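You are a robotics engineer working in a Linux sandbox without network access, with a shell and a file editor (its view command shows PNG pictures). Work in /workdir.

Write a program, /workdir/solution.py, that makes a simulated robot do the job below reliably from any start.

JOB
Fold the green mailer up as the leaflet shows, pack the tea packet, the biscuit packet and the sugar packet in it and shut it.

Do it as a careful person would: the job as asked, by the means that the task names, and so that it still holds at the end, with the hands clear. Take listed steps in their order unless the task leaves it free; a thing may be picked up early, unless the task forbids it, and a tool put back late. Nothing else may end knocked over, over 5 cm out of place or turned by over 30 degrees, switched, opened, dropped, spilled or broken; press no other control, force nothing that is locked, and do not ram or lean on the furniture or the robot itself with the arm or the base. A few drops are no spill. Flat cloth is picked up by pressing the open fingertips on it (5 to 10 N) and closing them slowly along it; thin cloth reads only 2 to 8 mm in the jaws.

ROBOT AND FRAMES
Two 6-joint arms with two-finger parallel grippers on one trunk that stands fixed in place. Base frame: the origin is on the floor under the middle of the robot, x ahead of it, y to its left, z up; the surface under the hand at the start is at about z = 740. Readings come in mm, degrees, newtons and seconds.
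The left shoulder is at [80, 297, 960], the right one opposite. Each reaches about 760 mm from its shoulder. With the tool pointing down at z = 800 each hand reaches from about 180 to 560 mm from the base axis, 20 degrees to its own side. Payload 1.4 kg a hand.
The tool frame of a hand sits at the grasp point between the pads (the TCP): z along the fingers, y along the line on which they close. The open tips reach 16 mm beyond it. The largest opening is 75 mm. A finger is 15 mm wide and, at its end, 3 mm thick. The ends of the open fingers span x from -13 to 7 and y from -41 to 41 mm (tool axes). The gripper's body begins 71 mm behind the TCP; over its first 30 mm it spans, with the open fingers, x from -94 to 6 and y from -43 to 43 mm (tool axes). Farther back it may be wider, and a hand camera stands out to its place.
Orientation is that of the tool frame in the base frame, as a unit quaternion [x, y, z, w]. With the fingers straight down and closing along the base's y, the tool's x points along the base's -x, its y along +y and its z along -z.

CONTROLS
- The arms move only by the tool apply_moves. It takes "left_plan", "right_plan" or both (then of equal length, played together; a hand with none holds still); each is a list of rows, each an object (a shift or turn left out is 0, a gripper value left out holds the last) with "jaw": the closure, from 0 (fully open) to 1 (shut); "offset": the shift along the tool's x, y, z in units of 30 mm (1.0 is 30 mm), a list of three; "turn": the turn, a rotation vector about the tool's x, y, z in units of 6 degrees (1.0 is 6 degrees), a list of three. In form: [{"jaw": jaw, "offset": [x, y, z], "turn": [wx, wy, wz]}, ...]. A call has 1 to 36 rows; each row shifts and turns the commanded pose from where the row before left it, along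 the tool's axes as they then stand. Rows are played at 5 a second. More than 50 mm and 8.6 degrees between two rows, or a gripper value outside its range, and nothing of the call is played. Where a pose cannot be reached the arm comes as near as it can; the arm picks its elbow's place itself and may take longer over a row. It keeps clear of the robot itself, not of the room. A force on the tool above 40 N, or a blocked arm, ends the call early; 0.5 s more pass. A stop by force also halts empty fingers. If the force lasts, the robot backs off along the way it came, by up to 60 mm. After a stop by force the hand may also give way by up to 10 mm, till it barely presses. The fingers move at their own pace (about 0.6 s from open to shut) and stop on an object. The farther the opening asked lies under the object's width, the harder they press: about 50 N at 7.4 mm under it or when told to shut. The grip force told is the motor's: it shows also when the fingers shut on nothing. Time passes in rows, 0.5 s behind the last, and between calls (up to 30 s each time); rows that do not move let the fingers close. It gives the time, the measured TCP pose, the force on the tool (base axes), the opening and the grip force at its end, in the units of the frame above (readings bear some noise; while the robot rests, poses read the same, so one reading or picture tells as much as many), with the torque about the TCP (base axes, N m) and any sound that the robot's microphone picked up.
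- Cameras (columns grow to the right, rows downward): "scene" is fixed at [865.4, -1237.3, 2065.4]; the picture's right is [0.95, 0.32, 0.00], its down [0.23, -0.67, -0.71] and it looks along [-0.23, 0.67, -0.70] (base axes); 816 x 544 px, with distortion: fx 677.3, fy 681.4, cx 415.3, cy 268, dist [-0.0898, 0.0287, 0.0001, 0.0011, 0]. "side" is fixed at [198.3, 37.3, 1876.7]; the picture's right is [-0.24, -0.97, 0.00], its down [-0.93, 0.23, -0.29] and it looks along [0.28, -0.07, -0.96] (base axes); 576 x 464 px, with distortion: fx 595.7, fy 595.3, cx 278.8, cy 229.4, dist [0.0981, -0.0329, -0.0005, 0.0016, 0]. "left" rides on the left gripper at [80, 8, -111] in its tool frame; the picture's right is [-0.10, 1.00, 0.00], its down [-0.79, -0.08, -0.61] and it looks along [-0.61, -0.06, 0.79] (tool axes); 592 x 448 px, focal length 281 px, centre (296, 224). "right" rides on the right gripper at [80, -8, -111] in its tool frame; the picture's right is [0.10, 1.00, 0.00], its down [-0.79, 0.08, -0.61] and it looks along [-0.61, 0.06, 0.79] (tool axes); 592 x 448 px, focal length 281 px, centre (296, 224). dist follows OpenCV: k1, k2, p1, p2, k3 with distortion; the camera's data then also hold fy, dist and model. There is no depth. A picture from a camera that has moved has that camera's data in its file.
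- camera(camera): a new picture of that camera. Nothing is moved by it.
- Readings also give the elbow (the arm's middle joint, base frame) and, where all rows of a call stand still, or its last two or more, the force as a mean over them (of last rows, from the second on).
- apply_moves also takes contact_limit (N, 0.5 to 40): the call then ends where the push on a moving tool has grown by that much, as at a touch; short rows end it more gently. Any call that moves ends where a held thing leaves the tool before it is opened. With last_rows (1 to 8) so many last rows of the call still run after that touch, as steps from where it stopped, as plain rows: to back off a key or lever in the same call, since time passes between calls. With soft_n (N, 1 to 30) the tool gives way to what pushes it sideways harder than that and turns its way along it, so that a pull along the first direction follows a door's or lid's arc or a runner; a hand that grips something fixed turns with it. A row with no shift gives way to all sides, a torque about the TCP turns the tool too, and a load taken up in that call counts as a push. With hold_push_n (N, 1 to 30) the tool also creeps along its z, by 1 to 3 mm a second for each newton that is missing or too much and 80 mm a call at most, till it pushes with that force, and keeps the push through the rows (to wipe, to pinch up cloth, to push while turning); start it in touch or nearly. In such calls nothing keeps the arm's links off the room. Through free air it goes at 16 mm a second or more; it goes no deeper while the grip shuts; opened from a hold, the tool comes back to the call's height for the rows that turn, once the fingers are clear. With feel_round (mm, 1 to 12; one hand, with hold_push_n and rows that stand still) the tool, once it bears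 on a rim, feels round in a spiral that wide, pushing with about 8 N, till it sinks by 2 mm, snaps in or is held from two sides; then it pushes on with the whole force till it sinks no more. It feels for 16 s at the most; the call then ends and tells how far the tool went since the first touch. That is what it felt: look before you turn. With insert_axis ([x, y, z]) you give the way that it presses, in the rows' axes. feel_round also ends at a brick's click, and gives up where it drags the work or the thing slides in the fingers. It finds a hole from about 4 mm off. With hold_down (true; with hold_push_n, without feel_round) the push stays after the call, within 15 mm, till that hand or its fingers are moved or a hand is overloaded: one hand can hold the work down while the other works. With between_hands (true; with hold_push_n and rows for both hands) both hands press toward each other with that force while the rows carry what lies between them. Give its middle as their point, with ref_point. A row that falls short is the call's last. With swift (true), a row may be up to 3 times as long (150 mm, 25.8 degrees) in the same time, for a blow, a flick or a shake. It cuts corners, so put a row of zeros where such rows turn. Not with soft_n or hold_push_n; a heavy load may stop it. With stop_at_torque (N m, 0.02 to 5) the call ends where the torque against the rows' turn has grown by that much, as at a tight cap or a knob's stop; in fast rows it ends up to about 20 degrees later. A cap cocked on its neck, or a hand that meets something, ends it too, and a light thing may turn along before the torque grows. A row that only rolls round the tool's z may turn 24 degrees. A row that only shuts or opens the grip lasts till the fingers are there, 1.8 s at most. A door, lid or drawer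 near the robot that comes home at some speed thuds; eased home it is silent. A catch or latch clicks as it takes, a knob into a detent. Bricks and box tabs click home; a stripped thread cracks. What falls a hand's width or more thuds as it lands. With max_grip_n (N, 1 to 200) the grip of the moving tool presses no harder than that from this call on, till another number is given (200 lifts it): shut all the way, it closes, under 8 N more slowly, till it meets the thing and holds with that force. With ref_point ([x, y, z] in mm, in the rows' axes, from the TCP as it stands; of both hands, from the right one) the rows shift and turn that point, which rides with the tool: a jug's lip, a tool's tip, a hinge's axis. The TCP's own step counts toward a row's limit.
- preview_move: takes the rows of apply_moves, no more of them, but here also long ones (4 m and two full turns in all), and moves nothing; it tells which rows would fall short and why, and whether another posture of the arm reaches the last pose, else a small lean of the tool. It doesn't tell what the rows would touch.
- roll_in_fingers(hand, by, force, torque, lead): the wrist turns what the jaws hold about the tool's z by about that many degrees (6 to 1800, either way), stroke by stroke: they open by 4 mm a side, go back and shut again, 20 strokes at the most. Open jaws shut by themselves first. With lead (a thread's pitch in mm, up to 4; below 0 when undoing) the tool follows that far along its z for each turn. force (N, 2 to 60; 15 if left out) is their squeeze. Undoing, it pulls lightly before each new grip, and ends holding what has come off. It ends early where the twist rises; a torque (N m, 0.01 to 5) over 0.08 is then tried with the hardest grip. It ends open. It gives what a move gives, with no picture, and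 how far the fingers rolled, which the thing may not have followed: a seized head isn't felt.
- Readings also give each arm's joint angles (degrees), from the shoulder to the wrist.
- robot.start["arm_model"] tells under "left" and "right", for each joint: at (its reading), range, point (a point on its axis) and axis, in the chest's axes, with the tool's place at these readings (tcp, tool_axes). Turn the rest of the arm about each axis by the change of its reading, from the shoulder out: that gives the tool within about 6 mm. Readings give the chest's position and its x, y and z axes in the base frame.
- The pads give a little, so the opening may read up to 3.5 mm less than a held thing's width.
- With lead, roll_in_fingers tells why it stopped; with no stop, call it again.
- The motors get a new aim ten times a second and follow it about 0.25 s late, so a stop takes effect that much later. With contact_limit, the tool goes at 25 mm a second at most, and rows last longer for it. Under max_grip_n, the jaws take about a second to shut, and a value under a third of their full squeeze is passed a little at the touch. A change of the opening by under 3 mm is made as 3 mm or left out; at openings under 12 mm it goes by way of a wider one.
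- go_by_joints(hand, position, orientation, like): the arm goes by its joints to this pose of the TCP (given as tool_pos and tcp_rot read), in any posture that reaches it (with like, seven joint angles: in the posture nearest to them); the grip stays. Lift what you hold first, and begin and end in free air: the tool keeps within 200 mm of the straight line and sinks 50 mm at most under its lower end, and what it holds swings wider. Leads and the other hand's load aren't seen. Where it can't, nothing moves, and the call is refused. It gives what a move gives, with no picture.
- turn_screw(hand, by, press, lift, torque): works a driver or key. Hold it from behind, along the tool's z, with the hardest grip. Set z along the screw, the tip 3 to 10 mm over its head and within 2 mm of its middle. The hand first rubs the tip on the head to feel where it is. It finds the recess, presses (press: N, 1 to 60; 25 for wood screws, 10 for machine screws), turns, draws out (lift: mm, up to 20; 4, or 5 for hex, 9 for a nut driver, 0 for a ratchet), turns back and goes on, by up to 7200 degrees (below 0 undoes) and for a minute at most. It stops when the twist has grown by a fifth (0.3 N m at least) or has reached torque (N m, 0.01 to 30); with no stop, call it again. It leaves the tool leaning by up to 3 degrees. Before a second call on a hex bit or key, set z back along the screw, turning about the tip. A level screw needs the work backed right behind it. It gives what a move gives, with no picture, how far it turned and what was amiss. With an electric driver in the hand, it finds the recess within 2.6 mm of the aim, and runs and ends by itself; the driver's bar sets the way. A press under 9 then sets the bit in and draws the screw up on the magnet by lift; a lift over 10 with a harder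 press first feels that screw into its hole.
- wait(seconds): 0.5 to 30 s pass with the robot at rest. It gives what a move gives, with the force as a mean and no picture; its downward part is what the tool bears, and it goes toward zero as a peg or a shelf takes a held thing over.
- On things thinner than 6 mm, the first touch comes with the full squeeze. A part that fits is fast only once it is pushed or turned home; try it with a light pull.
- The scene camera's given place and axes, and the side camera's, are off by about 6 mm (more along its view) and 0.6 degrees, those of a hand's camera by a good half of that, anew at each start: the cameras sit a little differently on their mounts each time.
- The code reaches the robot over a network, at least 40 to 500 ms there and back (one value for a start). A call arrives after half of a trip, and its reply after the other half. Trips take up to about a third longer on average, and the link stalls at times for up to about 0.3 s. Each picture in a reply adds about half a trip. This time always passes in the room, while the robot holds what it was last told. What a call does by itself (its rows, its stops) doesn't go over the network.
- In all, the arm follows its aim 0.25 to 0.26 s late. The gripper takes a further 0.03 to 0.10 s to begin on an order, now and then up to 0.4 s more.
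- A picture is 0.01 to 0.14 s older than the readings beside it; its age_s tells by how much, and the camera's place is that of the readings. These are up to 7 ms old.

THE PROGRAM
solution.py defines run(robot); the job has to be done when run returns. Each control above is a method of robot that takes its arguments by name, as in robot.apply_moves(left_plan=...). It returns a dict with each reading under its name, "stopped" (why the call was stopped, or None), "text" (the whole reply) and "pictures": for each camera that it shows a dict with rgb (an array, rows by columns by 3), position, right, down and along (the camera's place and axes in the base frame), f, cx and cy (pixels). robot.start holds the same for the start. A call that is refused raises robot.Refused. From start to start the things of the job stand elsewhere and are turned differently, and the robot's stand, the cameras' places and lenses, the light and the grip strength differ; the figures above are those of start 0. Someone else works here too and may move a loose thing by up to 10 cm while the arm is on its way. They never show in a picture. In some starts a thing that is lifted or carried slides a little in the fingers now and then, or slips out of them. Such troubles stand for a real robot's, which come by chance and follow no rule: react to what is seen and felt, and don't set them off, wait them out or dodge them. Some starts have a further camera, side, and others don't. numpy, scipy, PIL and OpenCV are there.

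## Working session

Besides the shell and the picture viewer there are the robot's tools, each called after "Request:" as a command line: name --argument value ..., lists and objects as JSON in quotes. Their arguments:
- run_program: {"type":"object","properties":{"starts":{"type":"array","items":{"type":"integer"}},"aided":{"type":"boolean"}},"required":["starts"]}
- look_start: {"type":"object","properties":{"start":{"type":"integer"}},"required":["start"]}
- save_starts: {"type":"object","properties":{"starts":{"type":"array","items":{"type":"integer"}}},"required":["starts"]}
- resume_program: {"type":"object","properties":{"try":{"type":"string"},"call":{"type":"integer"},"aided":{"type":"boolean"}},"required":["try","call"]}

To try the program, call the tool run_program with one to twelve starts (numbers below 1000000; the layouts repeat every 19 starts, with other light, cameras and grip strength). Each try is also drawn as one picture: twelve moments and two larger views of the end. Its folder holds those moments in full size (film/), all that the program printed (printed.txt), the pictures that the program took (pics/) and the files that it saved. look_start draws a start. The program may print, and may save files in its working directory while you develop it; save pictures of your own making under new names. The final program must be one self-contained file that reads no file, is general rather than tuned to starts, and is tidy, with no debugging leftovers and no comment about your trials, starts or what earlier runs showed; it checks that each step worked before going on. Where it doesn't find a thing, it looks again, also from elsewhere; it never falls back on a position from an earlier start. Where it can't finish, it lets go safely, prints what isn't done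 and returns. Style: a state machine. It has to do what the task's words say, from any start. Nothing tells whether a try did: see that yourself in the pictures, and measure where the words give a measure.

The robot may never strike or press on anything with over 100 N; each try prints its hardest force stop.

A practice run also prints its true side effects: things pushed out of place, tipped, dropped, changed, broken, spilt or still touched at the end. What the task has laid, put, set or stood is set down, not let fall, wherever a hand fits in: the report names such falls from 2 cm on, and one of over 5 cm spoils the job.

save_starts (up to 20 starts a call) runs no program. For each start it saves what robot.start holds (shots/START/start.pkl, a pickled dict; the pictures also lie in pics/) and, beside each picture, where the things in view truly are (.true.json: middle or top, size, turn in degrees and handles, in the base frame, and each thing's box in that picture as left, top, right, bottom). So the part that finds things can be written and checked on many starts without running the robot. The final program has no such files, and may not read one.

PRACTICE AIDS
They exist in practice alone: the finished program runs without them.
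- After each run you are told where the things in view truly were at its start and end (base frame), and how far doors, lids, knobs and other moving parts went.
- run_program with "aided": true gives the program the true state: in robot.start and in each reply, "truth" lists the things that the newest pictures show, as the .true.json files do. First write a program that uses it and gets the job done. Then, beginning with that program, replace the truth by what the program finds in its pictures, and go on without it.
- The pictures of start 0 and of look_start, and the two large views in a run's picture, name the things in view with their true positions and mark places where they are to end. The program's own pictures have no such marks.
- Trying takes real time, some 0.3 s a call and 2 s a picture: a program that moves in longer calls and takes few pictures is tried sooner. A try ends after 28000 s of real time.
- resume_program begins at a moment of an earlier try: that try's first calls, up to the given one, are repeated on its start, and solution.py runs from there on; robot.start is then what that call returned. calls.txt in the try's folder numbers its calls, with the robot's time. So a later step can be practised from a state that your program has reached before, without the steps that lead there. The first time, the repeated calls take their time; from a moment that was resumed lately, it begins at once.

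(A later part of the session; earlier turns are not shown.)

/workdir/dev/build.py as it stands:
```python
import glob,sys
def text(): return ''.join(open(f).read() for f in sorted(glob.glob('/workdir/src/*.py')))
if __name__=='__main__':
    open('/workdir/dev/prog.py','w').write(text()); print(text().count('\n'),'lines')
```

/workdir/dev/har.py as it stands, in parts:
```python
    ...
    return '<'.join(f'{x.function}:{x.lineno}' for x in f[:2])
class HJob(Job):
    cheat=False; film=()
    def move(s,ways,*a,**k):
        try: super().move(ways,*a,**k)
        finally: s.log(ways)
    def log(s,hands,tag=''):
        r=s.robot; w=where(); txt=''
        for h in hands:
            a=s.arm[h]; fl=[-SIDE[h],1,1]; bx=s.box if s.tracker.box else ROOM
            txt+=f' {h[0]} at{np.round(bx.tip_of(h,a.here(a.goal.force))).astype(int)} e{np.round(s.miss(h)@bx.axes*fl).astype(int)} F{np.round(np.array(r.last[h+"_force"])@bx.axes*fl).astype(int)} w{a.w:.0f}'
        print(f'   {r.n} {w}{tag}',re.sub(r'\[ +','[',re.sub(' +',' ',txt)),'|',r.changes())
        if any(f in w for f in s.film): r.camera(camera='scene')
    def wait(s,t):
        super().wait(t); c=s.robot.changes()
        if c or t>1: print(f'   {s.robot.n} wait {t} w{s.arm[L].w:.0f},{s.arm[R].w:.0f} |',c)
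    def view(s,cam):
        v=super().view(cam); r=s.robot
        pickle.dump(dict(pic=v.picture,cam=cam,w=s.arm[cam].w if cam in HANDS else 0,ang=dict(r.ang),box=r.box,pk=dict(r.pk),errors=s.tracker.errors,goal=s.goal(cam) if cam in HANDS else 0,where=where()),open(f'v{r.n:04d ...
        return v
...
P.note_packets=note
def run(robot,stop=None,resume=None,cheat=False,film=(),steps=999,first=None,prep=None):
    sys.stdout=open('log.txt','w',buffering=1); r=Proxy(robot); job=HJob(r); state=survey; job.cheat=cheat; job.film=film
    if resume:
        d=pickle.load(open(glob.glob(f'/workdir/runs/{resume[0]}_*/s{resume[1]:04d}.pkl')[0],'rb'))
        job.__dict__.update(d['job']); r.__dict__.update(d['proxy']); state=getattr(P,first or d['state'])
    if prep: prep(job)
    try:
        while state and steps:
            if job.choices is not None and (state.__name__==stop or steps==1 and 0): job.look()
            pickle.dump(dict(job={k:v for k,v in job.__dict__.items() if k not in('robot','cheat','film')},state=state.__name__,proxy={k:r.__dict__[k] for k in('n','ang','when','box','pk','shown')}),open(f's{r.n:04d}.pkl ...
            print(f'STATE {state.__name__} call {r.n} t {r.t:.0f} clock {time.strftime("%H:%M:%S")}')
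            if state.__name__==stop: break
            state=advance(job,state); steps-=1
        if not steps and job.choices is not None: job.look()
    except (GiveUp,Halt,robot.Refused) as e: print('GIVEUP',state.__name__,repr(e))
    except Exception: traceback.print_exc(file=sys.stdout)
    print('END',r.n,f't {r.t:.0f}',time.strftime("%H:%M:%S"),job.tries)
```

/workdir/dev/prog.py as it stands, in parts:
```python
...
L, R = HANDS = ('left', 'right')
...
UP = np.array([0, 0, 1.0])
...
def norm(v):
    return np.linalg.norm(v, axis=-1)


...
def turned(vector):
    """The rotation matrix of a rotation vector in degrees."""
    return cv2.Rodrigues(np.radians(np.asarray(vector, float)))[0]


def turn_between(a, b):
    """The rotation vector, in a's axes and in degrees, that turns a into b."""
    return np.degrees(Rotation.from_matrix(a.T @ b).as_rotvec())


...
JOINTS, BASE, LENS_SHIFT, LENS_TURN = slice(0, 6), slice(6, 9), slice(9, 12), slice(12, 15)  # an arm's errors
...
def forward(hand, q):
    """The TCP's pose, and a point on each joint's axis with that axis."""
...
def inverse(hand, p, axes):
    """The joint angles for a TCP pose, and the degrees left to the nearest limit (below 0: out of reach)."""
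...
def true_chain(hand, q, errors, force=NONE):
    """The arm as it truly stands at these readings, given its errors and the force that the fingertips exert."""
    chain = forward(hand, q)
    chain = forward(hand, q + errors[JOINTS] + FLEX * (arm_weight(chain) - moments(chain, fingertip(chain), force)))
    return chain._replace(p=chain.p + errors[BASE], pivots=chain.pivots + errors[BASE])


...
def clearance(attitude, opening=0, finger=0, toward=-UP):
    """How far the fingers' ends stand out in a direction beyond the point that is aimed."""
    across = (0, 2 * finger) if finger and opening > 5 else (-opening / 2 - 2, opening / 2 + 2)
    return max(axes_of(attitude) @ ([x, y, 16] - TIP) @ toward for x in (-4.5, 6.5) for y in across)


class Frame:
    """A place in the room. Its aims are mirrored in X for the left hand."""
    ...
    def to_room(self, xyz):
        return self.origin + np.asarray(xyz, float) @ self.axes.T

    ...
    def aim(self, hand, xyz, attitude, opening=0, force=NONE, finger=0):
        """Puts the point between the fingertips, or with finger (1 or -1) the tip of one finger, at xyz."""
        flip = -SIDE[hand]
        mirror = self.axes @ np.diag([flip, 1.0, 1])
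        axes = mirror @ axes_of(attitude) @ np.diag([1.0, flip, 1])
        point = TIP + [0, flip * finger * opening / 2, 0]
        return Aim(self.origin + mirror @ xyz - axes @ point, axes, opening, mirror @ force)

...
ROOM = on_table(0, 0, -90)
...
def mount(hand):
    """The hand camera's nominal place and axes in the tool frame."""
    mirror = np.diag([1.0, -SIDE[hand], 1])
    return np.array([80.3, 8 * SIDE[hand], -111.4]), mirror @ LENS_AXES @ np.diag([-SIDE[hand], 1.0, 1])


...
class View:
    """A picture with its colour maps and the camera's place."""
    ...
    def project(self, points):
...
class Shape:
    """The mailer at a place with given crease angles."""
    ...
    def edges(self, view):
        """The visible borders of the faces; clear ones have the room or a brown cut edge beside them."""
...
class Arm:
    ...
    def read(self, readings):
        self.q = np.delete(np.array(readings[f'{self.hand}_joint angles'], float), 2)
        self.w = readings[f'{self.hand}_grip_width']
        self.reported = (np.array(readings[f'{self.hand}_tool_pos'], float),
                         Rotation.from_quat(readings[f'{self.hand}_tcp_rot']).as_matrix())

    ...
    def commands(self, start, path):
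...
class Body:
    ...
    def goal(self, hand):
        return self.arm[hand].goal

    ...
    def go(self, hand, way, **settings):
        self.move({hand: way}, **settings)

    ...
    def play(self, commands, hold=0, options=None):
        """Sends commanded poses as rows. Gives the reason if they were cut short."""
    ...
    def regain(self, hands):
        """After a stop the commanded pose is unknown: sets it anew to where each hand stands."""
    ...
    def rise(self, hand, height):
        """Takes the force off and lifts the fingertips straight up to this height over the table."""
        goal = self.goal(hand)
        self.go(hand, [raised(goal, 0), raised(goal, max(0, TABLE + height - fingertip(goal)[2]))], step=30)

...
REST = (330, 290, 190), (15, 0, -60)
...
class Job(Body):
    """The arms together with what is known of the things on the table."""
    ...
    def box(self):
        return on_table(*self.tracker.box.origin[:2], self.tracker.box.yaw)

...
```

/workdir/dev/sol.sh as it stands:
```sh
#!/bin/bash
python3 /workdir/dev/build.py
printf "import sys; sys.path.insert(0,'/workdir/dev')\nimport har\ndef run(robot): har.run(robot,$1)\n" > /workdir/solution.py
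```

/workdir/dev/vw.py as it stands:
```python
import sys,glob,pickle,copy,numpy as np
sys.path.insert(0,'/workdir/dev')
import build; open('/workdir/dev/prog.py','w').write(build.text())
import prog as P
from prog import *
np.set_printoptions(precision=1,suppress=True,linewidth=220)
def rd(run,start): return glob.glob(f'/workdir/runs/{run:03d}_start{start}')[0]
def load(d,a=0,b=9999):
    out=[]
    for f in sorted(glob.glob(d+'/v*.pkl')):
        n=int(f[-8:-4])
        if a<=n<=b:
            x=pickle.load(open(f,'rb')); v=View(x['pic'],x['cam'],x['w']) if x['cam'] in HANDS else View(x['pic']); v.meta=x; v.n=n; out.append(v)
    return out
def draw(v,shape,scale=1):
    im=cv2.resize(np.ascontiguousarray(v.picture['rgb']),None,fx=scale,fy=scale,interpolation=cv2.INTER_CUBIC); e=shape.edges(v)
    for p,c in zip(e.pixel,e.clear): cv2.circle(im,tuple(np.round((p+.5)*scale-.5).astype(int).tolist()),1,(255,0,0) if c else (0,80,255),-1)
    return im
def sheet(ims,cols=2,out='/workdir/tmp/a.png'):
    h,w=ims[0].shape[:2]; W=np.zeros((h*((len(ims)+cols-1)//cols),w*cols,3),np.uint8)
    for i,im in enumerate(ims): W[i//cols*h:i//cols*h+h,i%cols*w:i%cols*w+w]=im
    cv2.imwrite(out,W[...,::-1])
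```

View /workdir/runs/070_start4/film.png

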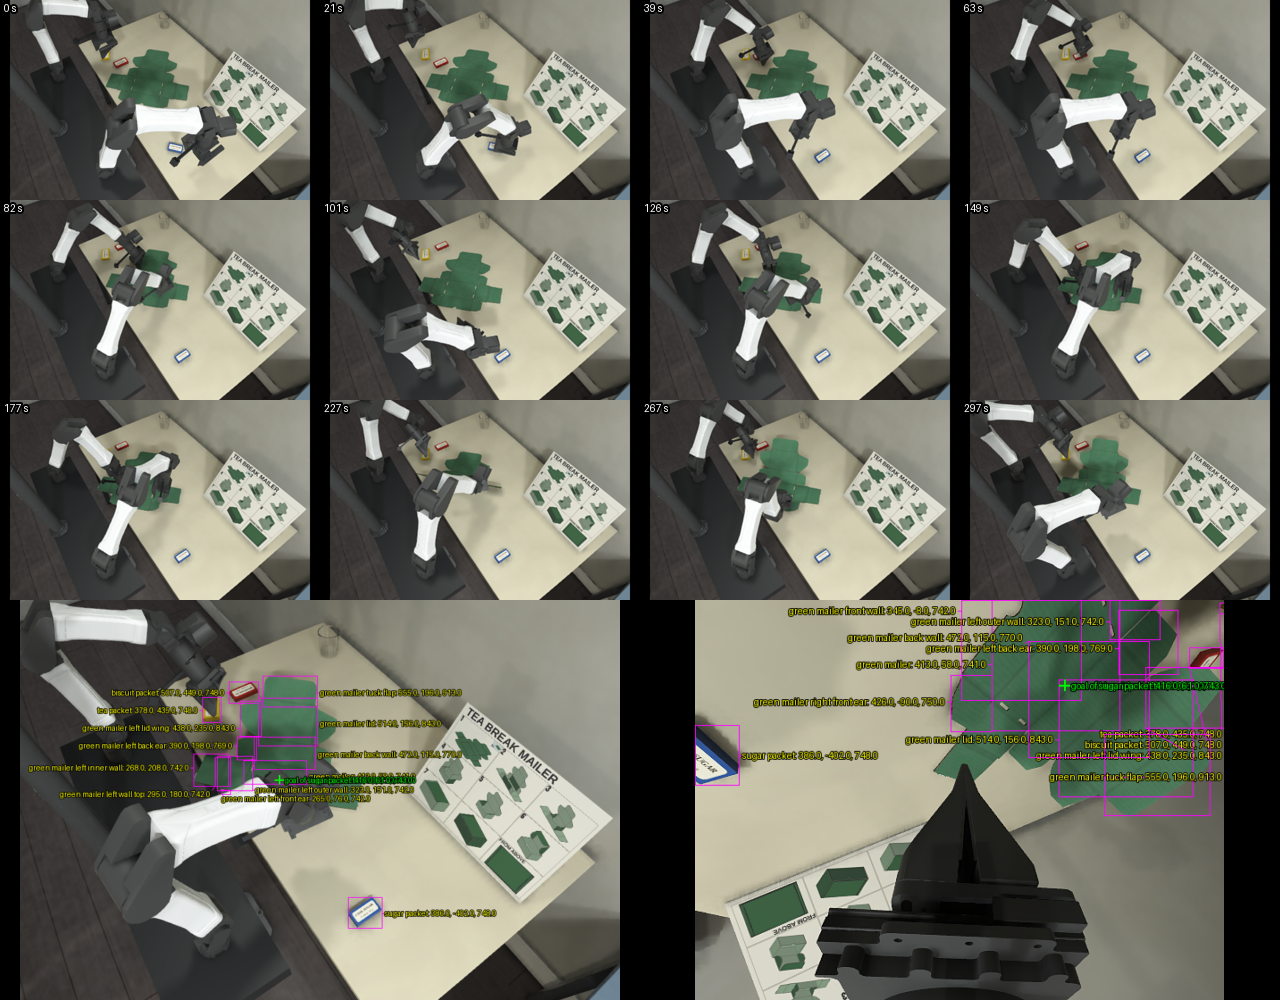

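```bash
cd /workdir; python3 dev/build.py; cat > solution.py <<'EOF'
import sys; sys.path.insert(0,'/workdir/dev')
from prog import *
np.set_printoptions(precision=1,suppress=True,linewidth=200)
def run(robot):
    job=Job(robot); h=R
    job.go(L,ROOM.aim(L,*REST),step=40,turn=8)
    for xy,att in (((100,400),(55,-40,-90)),((100,400),(0,0,0)),((100,400),(55,0,0)),((130,400),(55,0,-90)),((100,350),(30,-90,0))):
        at=lambda z,f=0: ROOM.aim(h,(*xy,z+clearance(att)),att,0,-f*UP)
        job.go(h,at(60),step=40,turn=8); job.go(h,[at(10),at(0)],step=12)
        print(att)
        for f in range(6,38,2):
            a=job.arm[h]; cm=a.commands(a.goal,[at(0,f)]); a.goal=at(0,f); q0=a.q
            why=job.play({h:cm})
            q=inverse(h,a.sent.p,a.sent.R)[0]; c=forward(h,q0 if why else a.q)
            if why or f%6==0: print(' ',f,'dq',q-(q0 if why else a.q),'dp %.0f'%norm(a.sent.p-c.p),'dR %.1f'%norm(turn_between(a.sent.R,c.R)),why)
            if why: job.regain([h]); break
        job.rise(h,60)
EOF
```

```text
1851 lines
```

Request:
run_program --starts '[4]' --aided true

```text
start 4: the program ran to its end; ended at 138 s after 88 calls; force stops 1, the hardest at 44 N; side effects: none; picture: runs/071_start4/film.png
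truly, at the start (base frame, mm): green mailer middle [470.0, 54.0, 741.0], turned -46.0 degrees; tea packet middle [378.0, 435.0, 748.0], turned 65.0 degrees; green mailer inside top [473.0, 57.0, 743.0], turned -46.0 degrees; biscuit packet middle [427.0, 309.0, 748.0], turned 179.0 degrees; sugar packet middle [382.0, -350.0, 748.0], turned -48.0 degrees; green mailer left inner wall middle [325.0, 204.0, 741.0], turned to 0.0 degrees (shut 90.0, open 0.0); green mailer left wall top middle [352.0, 176.0, 741.0], turned to 0.0 degrees (shut 90.0, open 0.0); green mailer left outer wall middle [380.0, 148.0, 741.0], turned to -0.0 degrees (shut 90.0, open 0.0); green mailer left back ear middle [457.0, 203.0, 741.0], turned to 0.0 degrees (shut 90.0, open 0.0); green mailer left front ear middle [322.0, 72.0, 741.0], turned to -0.0 degrees (shut 90.0, open 0.0); green mailer left lid wing middle [530.0, 264.0, 741.0], turned to 0.0 degrees (shut 90.0, open 0.0); green mailer back wall middle [539.0, 121.0, 741.0], turned to -0.0 degrees (shut 90.0, open 0.0); green mailer front wall middle [402.0, -12.0, 741.0], turned to 0.0 degrees (shut 90.0, open 0.0); green mailer lid middle [606.0, 186.0, 741.0], turned to -0.0 degrees (shut 90.0, open 0.0); green mailer tuck flap middle [671.0, 249.0, 741.0], turned to -0.0 degrees (shut 90.0, open 0.0); green mailer right back ear middle [619.0, 36.0, 741.0], turned to 0.0 degrees (shut 90.0, open 0.0)
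truly, at the end (base frame, mm): green mailer middle [470.0, 54.0, 741.0], turned -46.0 degrees; tea packet middle [378.0, 435.0, 748.0], turned 65.0 degrees; green mailer inside top [473.0, 57.0, 743.0], turned -46.0 degrees; biscuit packet middle [427.0, 309.0, 748.0], turned 179.0 degrees; sugar packet middle [382.0, -350.0, 748.0], turned -48.0 degrees; green mailer front wall middle [402.0, -12.0, 741.0], turned to 0.0 degrees (shut 90.0, open 0.0); green mailer right front ear middle [483.0, -95.0, 741.0], turned to -0.0 degrees (shut 90.0, open 0.0); green mailer left front ear middle [322.0, 72.0, 741.0], turned to -0.0 degrees (shut 90.0, open 0.0); green mailer left inner wall middle [325.0, 204.0, 741.0], turned to 0.0 degrees (shut 90.0, open 0.0); green mailer right outer wall middle [561.0, -39.0, 741.0], turned to -0.0 degrees (shut 90.0, open 0.0); green mailer left outer wall middle [380.0, 148.0, 741.0], turned to -0.0 degrees (shut 90.0, open 0.0); green mailer left wall top middle [352.0, 176.0, 741.0], turned to 0.0 degrees (shut 90.0, open 0.0); green mailer right wall top middle [588.0, -68.0, 741.0], turned to 0.0 degrees (shut 90.0, open 0.0); green mailer left back ear middle [457.0, 203.0, 741.0], turned to 0.0 degrees (shut 90.0, open 0.0); green mailer right inner wall middle [616.0, -96.0, 741.0], turned to 0.0 degrees (shut 90.0, open 0.0); green mailer back wall middle [539.0, 121.0, 741.0], turned to -0.0 degrees (shut 90.0, open 0.0)
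truly, parts that move: green mailer left inner wall turns from 90 (shut) to 0 (open) degrees: 0 at the start, 0 to 0 on the way, 0 at the end; green mailer left wall top turns from 90 (shut) to 0 (open) degrees: 0 at the start, 0 to 0 on the way, 0 at the end; green mailer left outer wall turns from 90 (shut) to 0 (open) degrees: -0 at the start, -0 to -0 on the way, -0 at the end; green mailer left back ear turns from 90 (shut) to 0 (open) degrees: 0 at the start, 0 to 0 on the way, 0 at the end; green mailer left front ear turns from 90 (shut) to 0 (open) degrees: -0 at the start, -0 to -0 on the way, -0 at the end; green mailer left lid wing turns from 90 (shut) to 0 (open) degrees: 0 at the start, 0 to 0 on the way, 0 at the end; green mailer back wall turns from 90 (shut) to 0 (open) degrees: -0 at the start, -0 to -0 on the way, -0 at the end; green mailer front wall turns from 90 (shut) to 0 (open) degrees: 0 at the start, 0 to 0 on the way, 0 at the end
(55, -40, -90)
  6 dq [-0.3  0.3 -0.   1.   0.8 -1. ] dp 7 dR 1.5 None
  12 dq [-0.2  1.9  0.7  3.   1.7 -1.4] dp 30 dR 5.5 None
  18 dq [-0.1  3.1  0.8  8.   3.7 -2.8] dp 59 dR 11.6 None
  24 dq [-0.   4.   1.1 12.8  5.9 -4.2] dp 86 dR 17.6 None
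  30 dq [ 0.1  5.   1.6 16.8  8.  -5.6] dp 113 dR 23.1 None
  36 dq [ 0.2  5.8  2.2 20.2 10.  -6.7] dp 137 dR 28.2 None
(0, 0, 0)
  6 dq [ 0.2  2.3 -0.3 -1.1 -1.1 -0.7] dp 16 dR 1.7 None
  12 dq [ 0.2  3.6  0.7 -1.7 -2.  -0.7] dp 30 dR 3.3 None
  18 dq [ 0.2  5.   1.8 -2.4 -3.1 -0.6] dp 47 dR 5.4 None
  24 dq [ 0.2  6.5  2.7 -3.  -4.  -0.6] dp 62 dR 7.4 None
  30 dq [ 0.2  7.9  3.1 -3.6 -5.1 -0.5] dp 75 dR 9.0 None
  36 dq [ 0.2  9.3  3.9 -4.3 -6.1 -0.5] dp 90 dR 10.8 None
(55, 0, 0)
  6 dq [-0.2  1.6  0.6  0.6  1.6 -0.7] dp 19 dR 2.8 None
  12 dq [-0.2  3.   1.2  1.7  4.2 -0.7] dp 40 dR 6.9 None
  18 dq [-0.1  4.3  1.6  3.3  7.4 -0.7] dp 61 dR 11.4 None
  24 dq [ 0.2  5.5  2.3  4.8 10.8 -0.7] dp 83 dR 16.2 None
  30 dq [ 0.1  6.9  2.9  5.8 13.5 -0.7] dp 103 dR 20.2 None
  36 dq [ 0.2  8.9  3.7  6.7 16.4 -0.6] dp 129 dR 25.0 stopped in row 3 (right hand): the force on the tool passed its limit at 44 N (the readings are from after the stop); the commanded pose is now the measured one
(55, 0, -90)
  6 dq [-0.5 -0.4  1.3 -1.2  4.  -1.6] dp 16 dR 4.3 None
  12 dq [-0.5  1.5  1.6 -1.6  7.7 -3.2] dp 38 dR 7.9 None
  18 dq [-0.4  3.2  1.7 -1.7 11.5 -4.5] dp 59 dR 11.9 None
  24 dq [-0.4  5.   2.1 -2.2 15.4 -5.9] dp 82 dR 15.8 None
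  30 dq [-0.2  6.6  2.5 -2.6 19.6 -7.4] dp 103 dR 20.3 None
  36 dq [-0.2  7.3  2.8 -3.1 23.7 -8.8] dp 119 dR 24.5 None
(30, -90, 0)
  6 dq [ 0.4  1.  -0.1  1.5 -0.6  0.8] dp 12 dR 2.3 None
  12 dq [ 0.5  2.2  1.1  2.5 -1.2  0.9] dp 32 dR 5.6 None
  16 dq [ 0.5  3.   1.9  3.5 -1.8  0.9] dp 48 dR 8.4 a pose was out of reach
```

```bash
cd /workdir; python3 - <<'EOF'
import re
t=open('dev/har.py').read()
t=t.replace("glob.glob(f'/workdir/runs/{resume[0]}_*/s{resume[1]:04d}.pkl')[0]","glob.glob(f'/workdir/runs/{resume[0]}*/s{resume[1]:04d}.pkl')[0]")
t=t.replace("        if any(f in w for f in s.film): r.camera(camera='scene')\n","""        if any(f in w for f in s.film):
            ims=[]
            for cam in s.cams:
                v=Job.view(s,cam); im=draw(s,v); cv2.putText(im,f'{r.n} {w[:40]}',(5,20),0,.6,(255,255,0),2); cv2.imwrite(f'f{r.n:04d}_{cam}.jpg',im[...,::-1])
""")
t=t.replace("    cheat=False; film=()\n","    cheat=False; film=(); cams=('scene',)\n")
t=t.replace("class HJob(Job):","""def draw(job,v):
    im=np.ascontiguousarray(v.picture['rgb']).copy()
    if not v.hand:
        c=v.project(job.box.to_room([0,30,30])).astype(int); c=np.clip(c,[148,112],[668,432])
        return cv2.resize(im[c[1]-112:c[1]+112,c[0]-148:c[0]+148],None,fx=2,fy=2,interpolation=cv2.INTER_CUBIC)
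    a=job.arm[v.hand]; ch=true_chain(v.hand,v.q,a.errors,a.goal.force); pl,ax=mount(v.hand)
    v.eye=ch.p+ch.R@(pl+a.errors[LENS_SHIFT]); v.axes=ch.R@turned(a.errors[LENS_TURN])@ax
    e=Shape(job.box,{**job.tracker.angles,**job.robot.ang}).edges(v)
    for p in e.pixel: cv2.circle(im,tuple(np.round(p).astype(int).tolist()),1,(255,0,0),-1)
    for sd in (1,-1):
        for x in (-4.5,6.5): cv2.circle(im,tuple(np.round(v.project(ch.p+ch.R@[x,sd*a.w/2,16])).astype(int).tolist()),1,(0,255,255),-1)
    return im
class HJob(Job):""")
t=t.replace("def run(robot,stop=None,resume=None,cheat=False,film=(),steps=999,first=None,prep=None):","def run(robot,stop=None,resume=None,cheat=False,film=(),steps=999,first=None,prep=None,cams=('scene',)):")
t=t.replace("job.cheat=cheat; job.film=film","job.cheat=cheat; job.film=film; job.cams=cams")
t=t.replace("if k not in('robot','cheat','film')}","if k not in('robot','cheat','film','cams')}")
open('dev/har.py','w').write(t)
EOF
cat > dev/fm.py <<'EOF'
import sys,glob,cv2,numpy as np
# fm.py [pattern] [cols] [first] [last] : montage of the film pictures of the newest run
d=sorted(glob.glob('/workdir/runs/*'))[-1]; a=sys.argv[1:]+['']*4
if a[0].startswith('0'): d=glob.glob('/workdir/runs/'+a[0]+'*')[0]; a=a[1:]
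fs=[f for f in sorted(glob.glob(d+'/f0*'+a[0]+'*.jpg')) if int(a[2] or 0)<=int(f.split('/')[-1][1:5])<=int(a[3] or 9999)]; cols=int(a[1] or 3)
ims=[cv2.imread(f) for f in fs]; h,w=448,592; W=np.zeros((h*((len(ims)+cols-1)//cols),w*cols,3),np.uint8)
for i,im in enumerate(ims): W[i//cols*h:i//cols*h+h,i%cols*w:i%cols*w+w]=im
s=min(1,1500/W.shape[1],1400/W.shape[0]); cv2.imwrite('/workdir/tmp/a.png',cv2.resize(W,None,fx=s,fy=s,interpolation=cv2.INTER_AREA)); print(len(fs),'pictures')
EOF
dev/sol.sh "resume=('070_start8',108),cheat=True,film=('fork_under_ear',),cams=('right','left'),steps=1"
```

```text
1851 lines
```

Request:
resume_program --try "070_start8" --call 108 --aided true

```text
start 8: the program ran to its end; ended at 216 s after 35 calls; force stops 0; side effects: none; picture: runs/072_start8/film.png
truly, at the start (base frame, mm): green mailer middle [398.0, 77.0, 741.0], turned -67.0 degrees; tea packet middle [440.0, 499.0, 748.0], turned -164.0 degrees; green mailer inside top [402.0, 78.0, 743.0], turned -67.0 degrees; biscuit packet middle [335.0, 408.0, 748.0], turned 163.0 degrees; sugar packet middle [503.0, -230.0, 748.0], turned -144.0 degrees; green mailer front wall middle [311.0, 39.0, 741.0], turned to -0.0 degrees (shut 90.0, open 0.0); green mailer right front ear middle [358.0, -67.0, 741.0], turned to -0.0 degrees (shut 90.0, open 0.0); green mailer left inner wall middle [315.0, 269.0, 741.0], turned to 0.0 degrees (shut 90.0, open 0.0); green mailer left front ear middle [266.0, 146.0, 741.0], turned to -0.0 degrees (shut 90.0, open 0.0); green mailer left wall top middle [331.0, 233.0, 741.0], turned to 0.0 degrees (shut 90.0, open 0.0); green mailer right outer wall middle [450.0, -43.0, 741.0], turned to -0.0 degrees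 (shut 90.0, open 0.0); green mailer left outer wall middle [347.0, 196.0, 741.0], turned to -0.0 degrees (shut 90.0, open 0.0); green mailer right wall top middle [465.0, -79.0, 741.0], turned to 0.0 degrees (shut 90.0, open 0.0); green mailer left back ear middle [438.0, 221.0, 741.0], turned to 0.0 degrees (shut 90.0, open 0.0); green mailer right inner wall middle [481.0, -115.0, 741.0], turned to 0.0 degrees (shut 90.0, open 0.0); green mailer back wall middle [486.0, 115.0, 741.0], turned to -0.0 degrees (shut 90.0, open 0.0)
truly, at the end (base frame, mm): green mailer middle [412.0, 62.0, 742.0], turned -53.0 degrees; tea packet middle [440.0, 500.0, 748.0], turned -164.0 degrees; green mailer inside top [415.0, 64.0, 743.0], turned -53.0 degrees; biscuit packet middle [516.0, 456.0, 748.0], turned -175.0 degrees; sugar packet middle [514.0, -409.0, 748.0], turned 179.0 degrees; green mailer left wall top middle [310.0, 198.0, 742.0], turned to -0.0 degrees (shut 90.0, open 0.0); green mailer left outer wall middle [334.0, 166.0, 742.0], turned to 0.1 degrees (shut 90.0, open 0.0); green mailer left inner wall middle [286.0, 229.0, 742.0], turned to -0.0 degrees (shut 90.0, open 0.0); green mailer left back ear middle [417.0, 211.0, 742.0], turned to 0.1 degrees (shut 90.0, open 0.0); green mailer left front ear middle [266.0, 99.0, 742.0], turned to 0.1 degrees (shut 90.0, open 0.0); green mailer right front ear middle [404.0, -85.0, 754.0], turned to 28.5 degrees (shut 90.0, open 0.0); green mailer left lid wing middle [498.0, 263.0, 742.0], turned to 0.1 degrees (shut 90.0, open 0.0); green mailer back wall middle [488.0, 119.0, 741.0], turned to -0.0 degrees (shut 90.0, open 0.0); green mailer front wall middle [335.0, 5.0, 742.0], turned to -0.0 degrees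 (shut 90.0, open 0.0); green mailer right outer wall middle [489.0, -42.0, 742.0], turned to 0.0 degrees (shut 90.0, open 0.0); green mailer right wall top middle [513.0, -74.0, 742.0], turned to -0.0 degrees (shut 90.0, open 0.0)
truly, parts that move: green mailer front wall turns from 90 (shut) to 0 (open) degrees: -0 at the start, -0 to 0.4 on the way, -0 at the end; green mailer right front ear turns from 90 (shut) to 0 (open) degrees: -0 at the start, -0 to 76.3 on the way, 28.5 at the end; green mailer left inner wall turns from 90 (shut) to 0 (open) degrees: 0 at the start, 0 to 0 on the way, -0 at the end; green mailer left front ear turns from 90 (shut) to 0 (open) degrees: -0 at the start, -0 to 0.2 on the way, 0.1 at the end; green mailer left wall top turns from 90 (shut) to 0 (open) degrees: 0 at the start, 0 to 0 on the way, -0 at the end; green mailer right outer wall turns from 90 (shut) to 0 (open) degrees: -0 at the start, -0 to 0.1 on the way, 0 at the end; green mailer left outer wall turns from 90 (shut) to 0 (open) degrees: -0 at the start, -0 to 0.1 on the way, 0.1 at the end; green mailer right wall top turns from 90 (shut) to 0 (open) degrees: 0 at the start, 0 to 0 on the way, -0 at the end
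```

```bash
cd /workdir; python3 dev/fm.py "" 4; grep -E "errors" runs/070_start{8,4,13}/log.txt; grep -E "fork" $(ls -d runs/* | tail -1)/log.txt
```

```text
12 pictures
runs/070_start8/log.txt:   errors [  0.   -0.3   0.4   6.6   2.   -1.   22.6 -15.8  -1.3  -2.4   2.6  -0.2  -0.3  -0.2  -0.1] [ 0.2 -0.3 -0.1 -0.6  0.4 -1.6 -5.4 -1.2  0.6 -3.7  0.2 -5.1  0.1 -0.6 -0.1]
runs/070_start8/log.txt:   errors [ -0.2  -0.8  -0.    7.4   2.   -1.4  23.5 -15.1  -6.4  -3.8   2.2   0.    0.1   0.2  -0. ] [ 0.2 -0.3  0.2 -0.9  1.1 -1.3 -6.4 -1.3  4.7 -1.2 -0.2 -4.3 -0.3 -0.3 -0. ]
runs/070_start4/log.txt:   errors [ 0.  -1.2 -0.1 -0.8  1.3  2.  -5.7 -4.4 -2.3  1.1 -1.6 -2.5 -0.  -0.6 -0.1] [ -0.3  -0.9  -0.2  -4.5  -0.1  -2.2 -18.   -3.4  -0.2  -3.    2.4  -2.1  -0.2  -0.5  -0.2]
runs/070_start4/log.txt:   errors [ 0.2 -1.   0.2 -1.5  1.4  2.1 -6.2 -7.1 -0.3  3.1  0.7 -2.8 -0.2 -0.2 -0.1] [ -0.   -0.7  -0.2  -5.1   0.1  -2.2 -20.1  -1.3   2.1  -2.9  -2.6  -1.6  -0.1  -0.1  -0.1]
runs/070_start13/log.txt:   errors [ 0.  -0.5 -0.2 -0.2  0.2 -1.8 -3.4 -1.4  0.8 -2.1 -0.8 -2.2 -0.2 -0.5  0.1] [  0.1  -0.8  -0.3  -2.6   2.2   0.9 -12.5   1.7  -0.5  -1.4   2.2  -3.8   0.1  -0.4  -0. ]
runs/070_start13/log.txt:   errors [ 0.2 -0.5 -0.3 -0.6  0.5 -1.5 -3.2 -2.9  1.1 -1.8  2.  -0.4 -0.1 -0.1  0. ] [  0.7  -0.3  -0.1  -3.6   2.7   1.1 -15.9   1.7   4.8  -3.   -1.4  -1.8   0.1  -0.    0.1]
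   115 fork_under_ear:1254<break_back_crease:1281  r at[137 -123 89] e[2 4 3] F[0 0 1] w60 | 
   118 fork_under_ear:1255<break_back_crease:1281  r at[135 -126 34] e[0 -1 -2] F[1 -2 2] w60 | 
   121 fork_under_ear:1256<break_back_crease:1281  r at[136 -124 31] e[1 -1 6] F[0 -7 10] w60 | 
   124 fork_under_ear:1258<break_back_crease:1281  r at[132 -126 34] e[-3 -3 0] F[1 0 -3] w60 | 
   127 fork_under_ear:1259<break_back_crease:1281  r at[123 -104 32] e[0 -1 -1] F[0 -2 2] w60 | 
   130 fork_under_ear:1260<break_back_crease:1281  r at[91 -106 33] e[-5 -2 -1] F[2 0 -2] w60 | 
```

View /workdir/tmp/a.png

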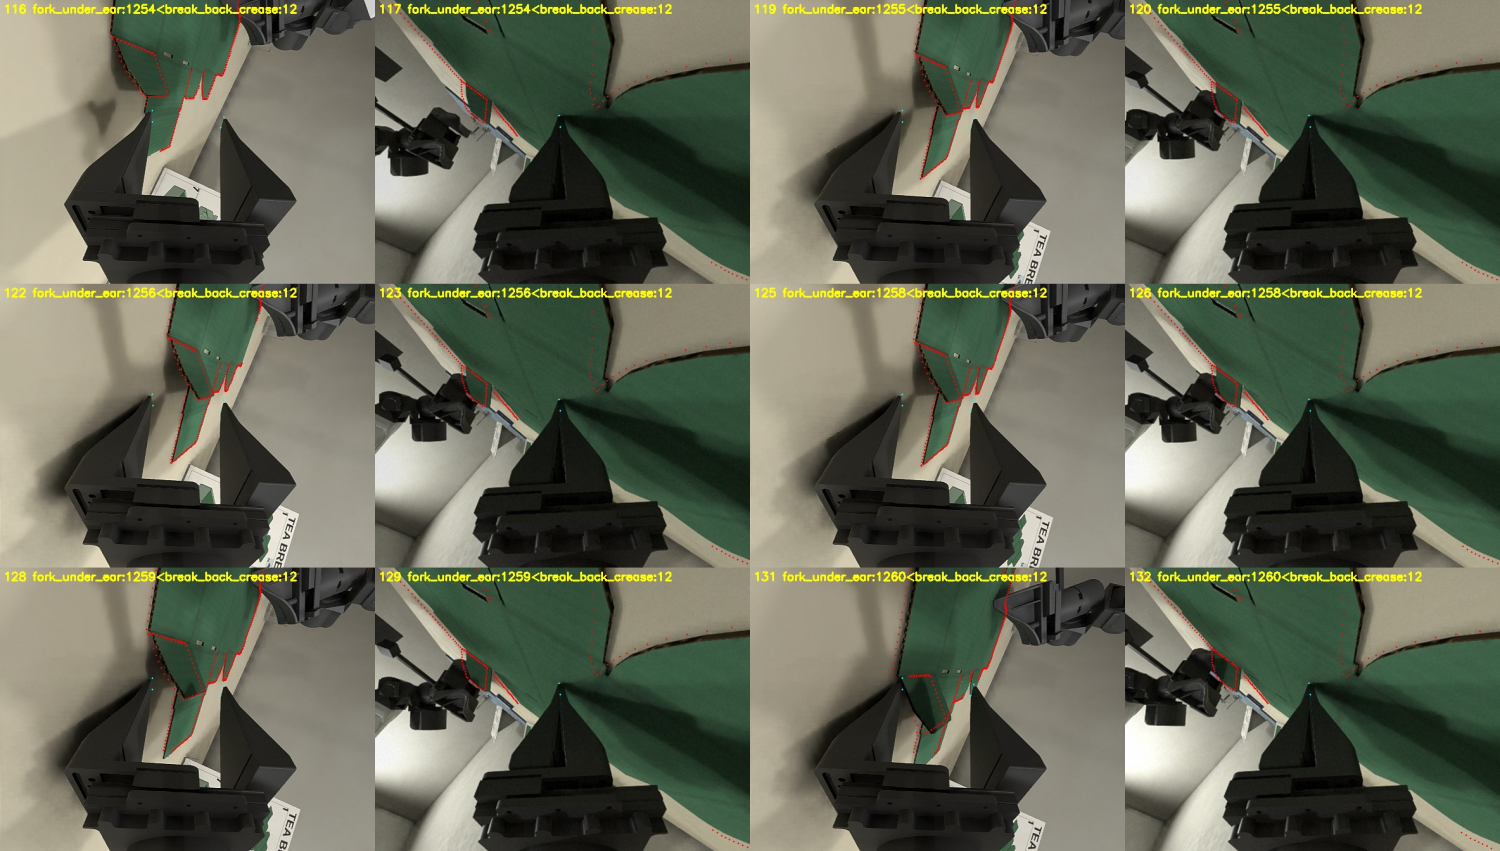

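```bash
cd /workdir; python3 - <<'EOF'
import cv2,numpy as np
ims=[cv2.resize(cv2.imread(f'runs/072_start8/f0{n}_right.jpg')[60:260,190:400],None,fx=3.3,fy=3.3,interpolation=cv2.INTER_CUBIC) for n in (128,131)]
cv2.imwrite('tmp/a.png',(255*(np.hstack(ims)/255.)**.6).astype(np.uint8))
EOF
```

```text
(no output)
```

View /workdir/tmp/a.png

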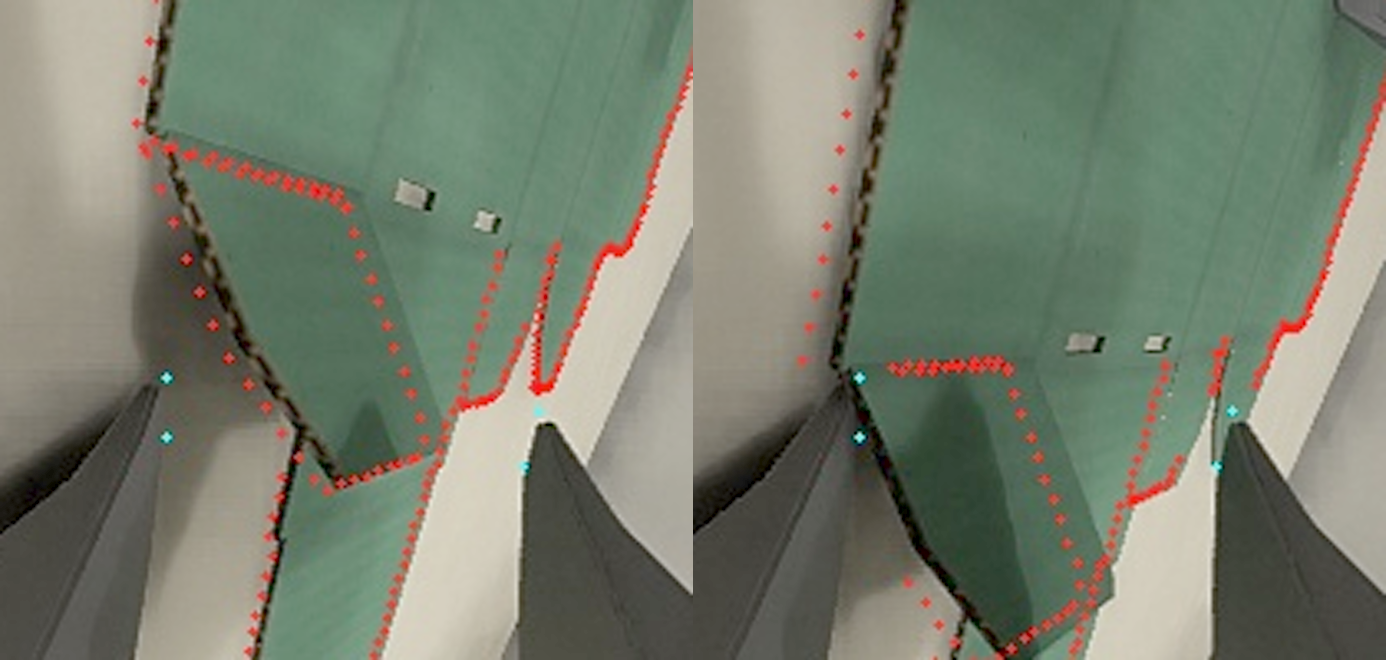

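```bash
cd /workdir; cat dev/common.py | head -30; python3 - <<'EOF'
import sys; sys.path.insert(0,'dev')
from vw import *
import common
ims=[]
for n in range(0,6):
  for h in HANDS:
    s=common.load(n); p=s['pictures'][h]; v=View(p,h,s[h+'_grip_width']); pl,ax=mount(h)
    g=Frame(v.eye-v.axes@ax.T@pl,v.axes@ax.T)
    im=(255*(p['rgb'][140:260,190:410]/255.)**.6).astype(np.uint8); im=cv2.resize(im,None,fx=2,fy=2,interpolation=cv2.INTER_CUBIC)
    for sd in (1,-1):
        for x in (-4.5,6.5):
            q=(v.project(g.to_room([x,sd*37.5,16]))-[190,140]+.5)*2-.5; cv2.circle(im,tuple(np.round(q).astype(int).tolist()),1,(255,0,0),-1)
    cv2.putText(im,f"{n} {h} f{p['f']:.0f} {p['rgb'].shape}",(5,15),0,.5,(255,255,0),1); ims.append(im)
sheet(ims,3)
EOF
```

```text
import pickle,json,numpy as np,cv2
def load(s): return pickle.load(open(f'/workdir/shots/{s}/start.pkl','rb'))
def truth(s):
    st=load(s); th={}
    for c in st['pictures']:
        for t in json.load(open(f'/workdir/shots/{s}/pics/000_{c}.true.json'))['things']: th[t['name']]=t
    return th
def proj(cam,P):
    P=np.asarray(P,float); d=P-np.asarray(cam['position'])
    x=d@np.asarray(cam['right']);y=d@np.asarray(cam['down']);z=d@np.asarray(cam['along'])
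    x=x/z;y=y/z
    if cam.get('dist') is not None:
        k1,k2,p1,p2,k3=cam['dist']; r2=x*x+y*y; g=1+k1*r2+k2*r2*r2+k3*r2**3
        x,y=x*g+2*p1*x*y+p2*(r2+2*x*x), y*g+p1*(r2+2*y*y)+2*p2*x*y
    return np.stack([cam['f']*x+cam['cx'],cam.get('fy',cam['f'])*y+cam['cy']],-1)
def rect(cam,c,yaw,xr,yr,res=1.0,z=743):
    xs=np.arange(xr[0],xr[1],res); ys=np.arange(yr[1],yr[0],-res)
    X,Y=np.meshgrid(xs,ys); a=np.radians(yaw)
    P=np.stack([c[0]+X*np.cos(a)-Y*np.sin(a),c[1]+X*np.sin(a)+Y*np.cos(a),np.full_like(X,z)],-1)
    uv=proj(cam,P).astype(np.float32)
    return cv2.remap(cam['rgb'],uv[...,0],uv[...,1],cv2.INTER_CUBIC)
```

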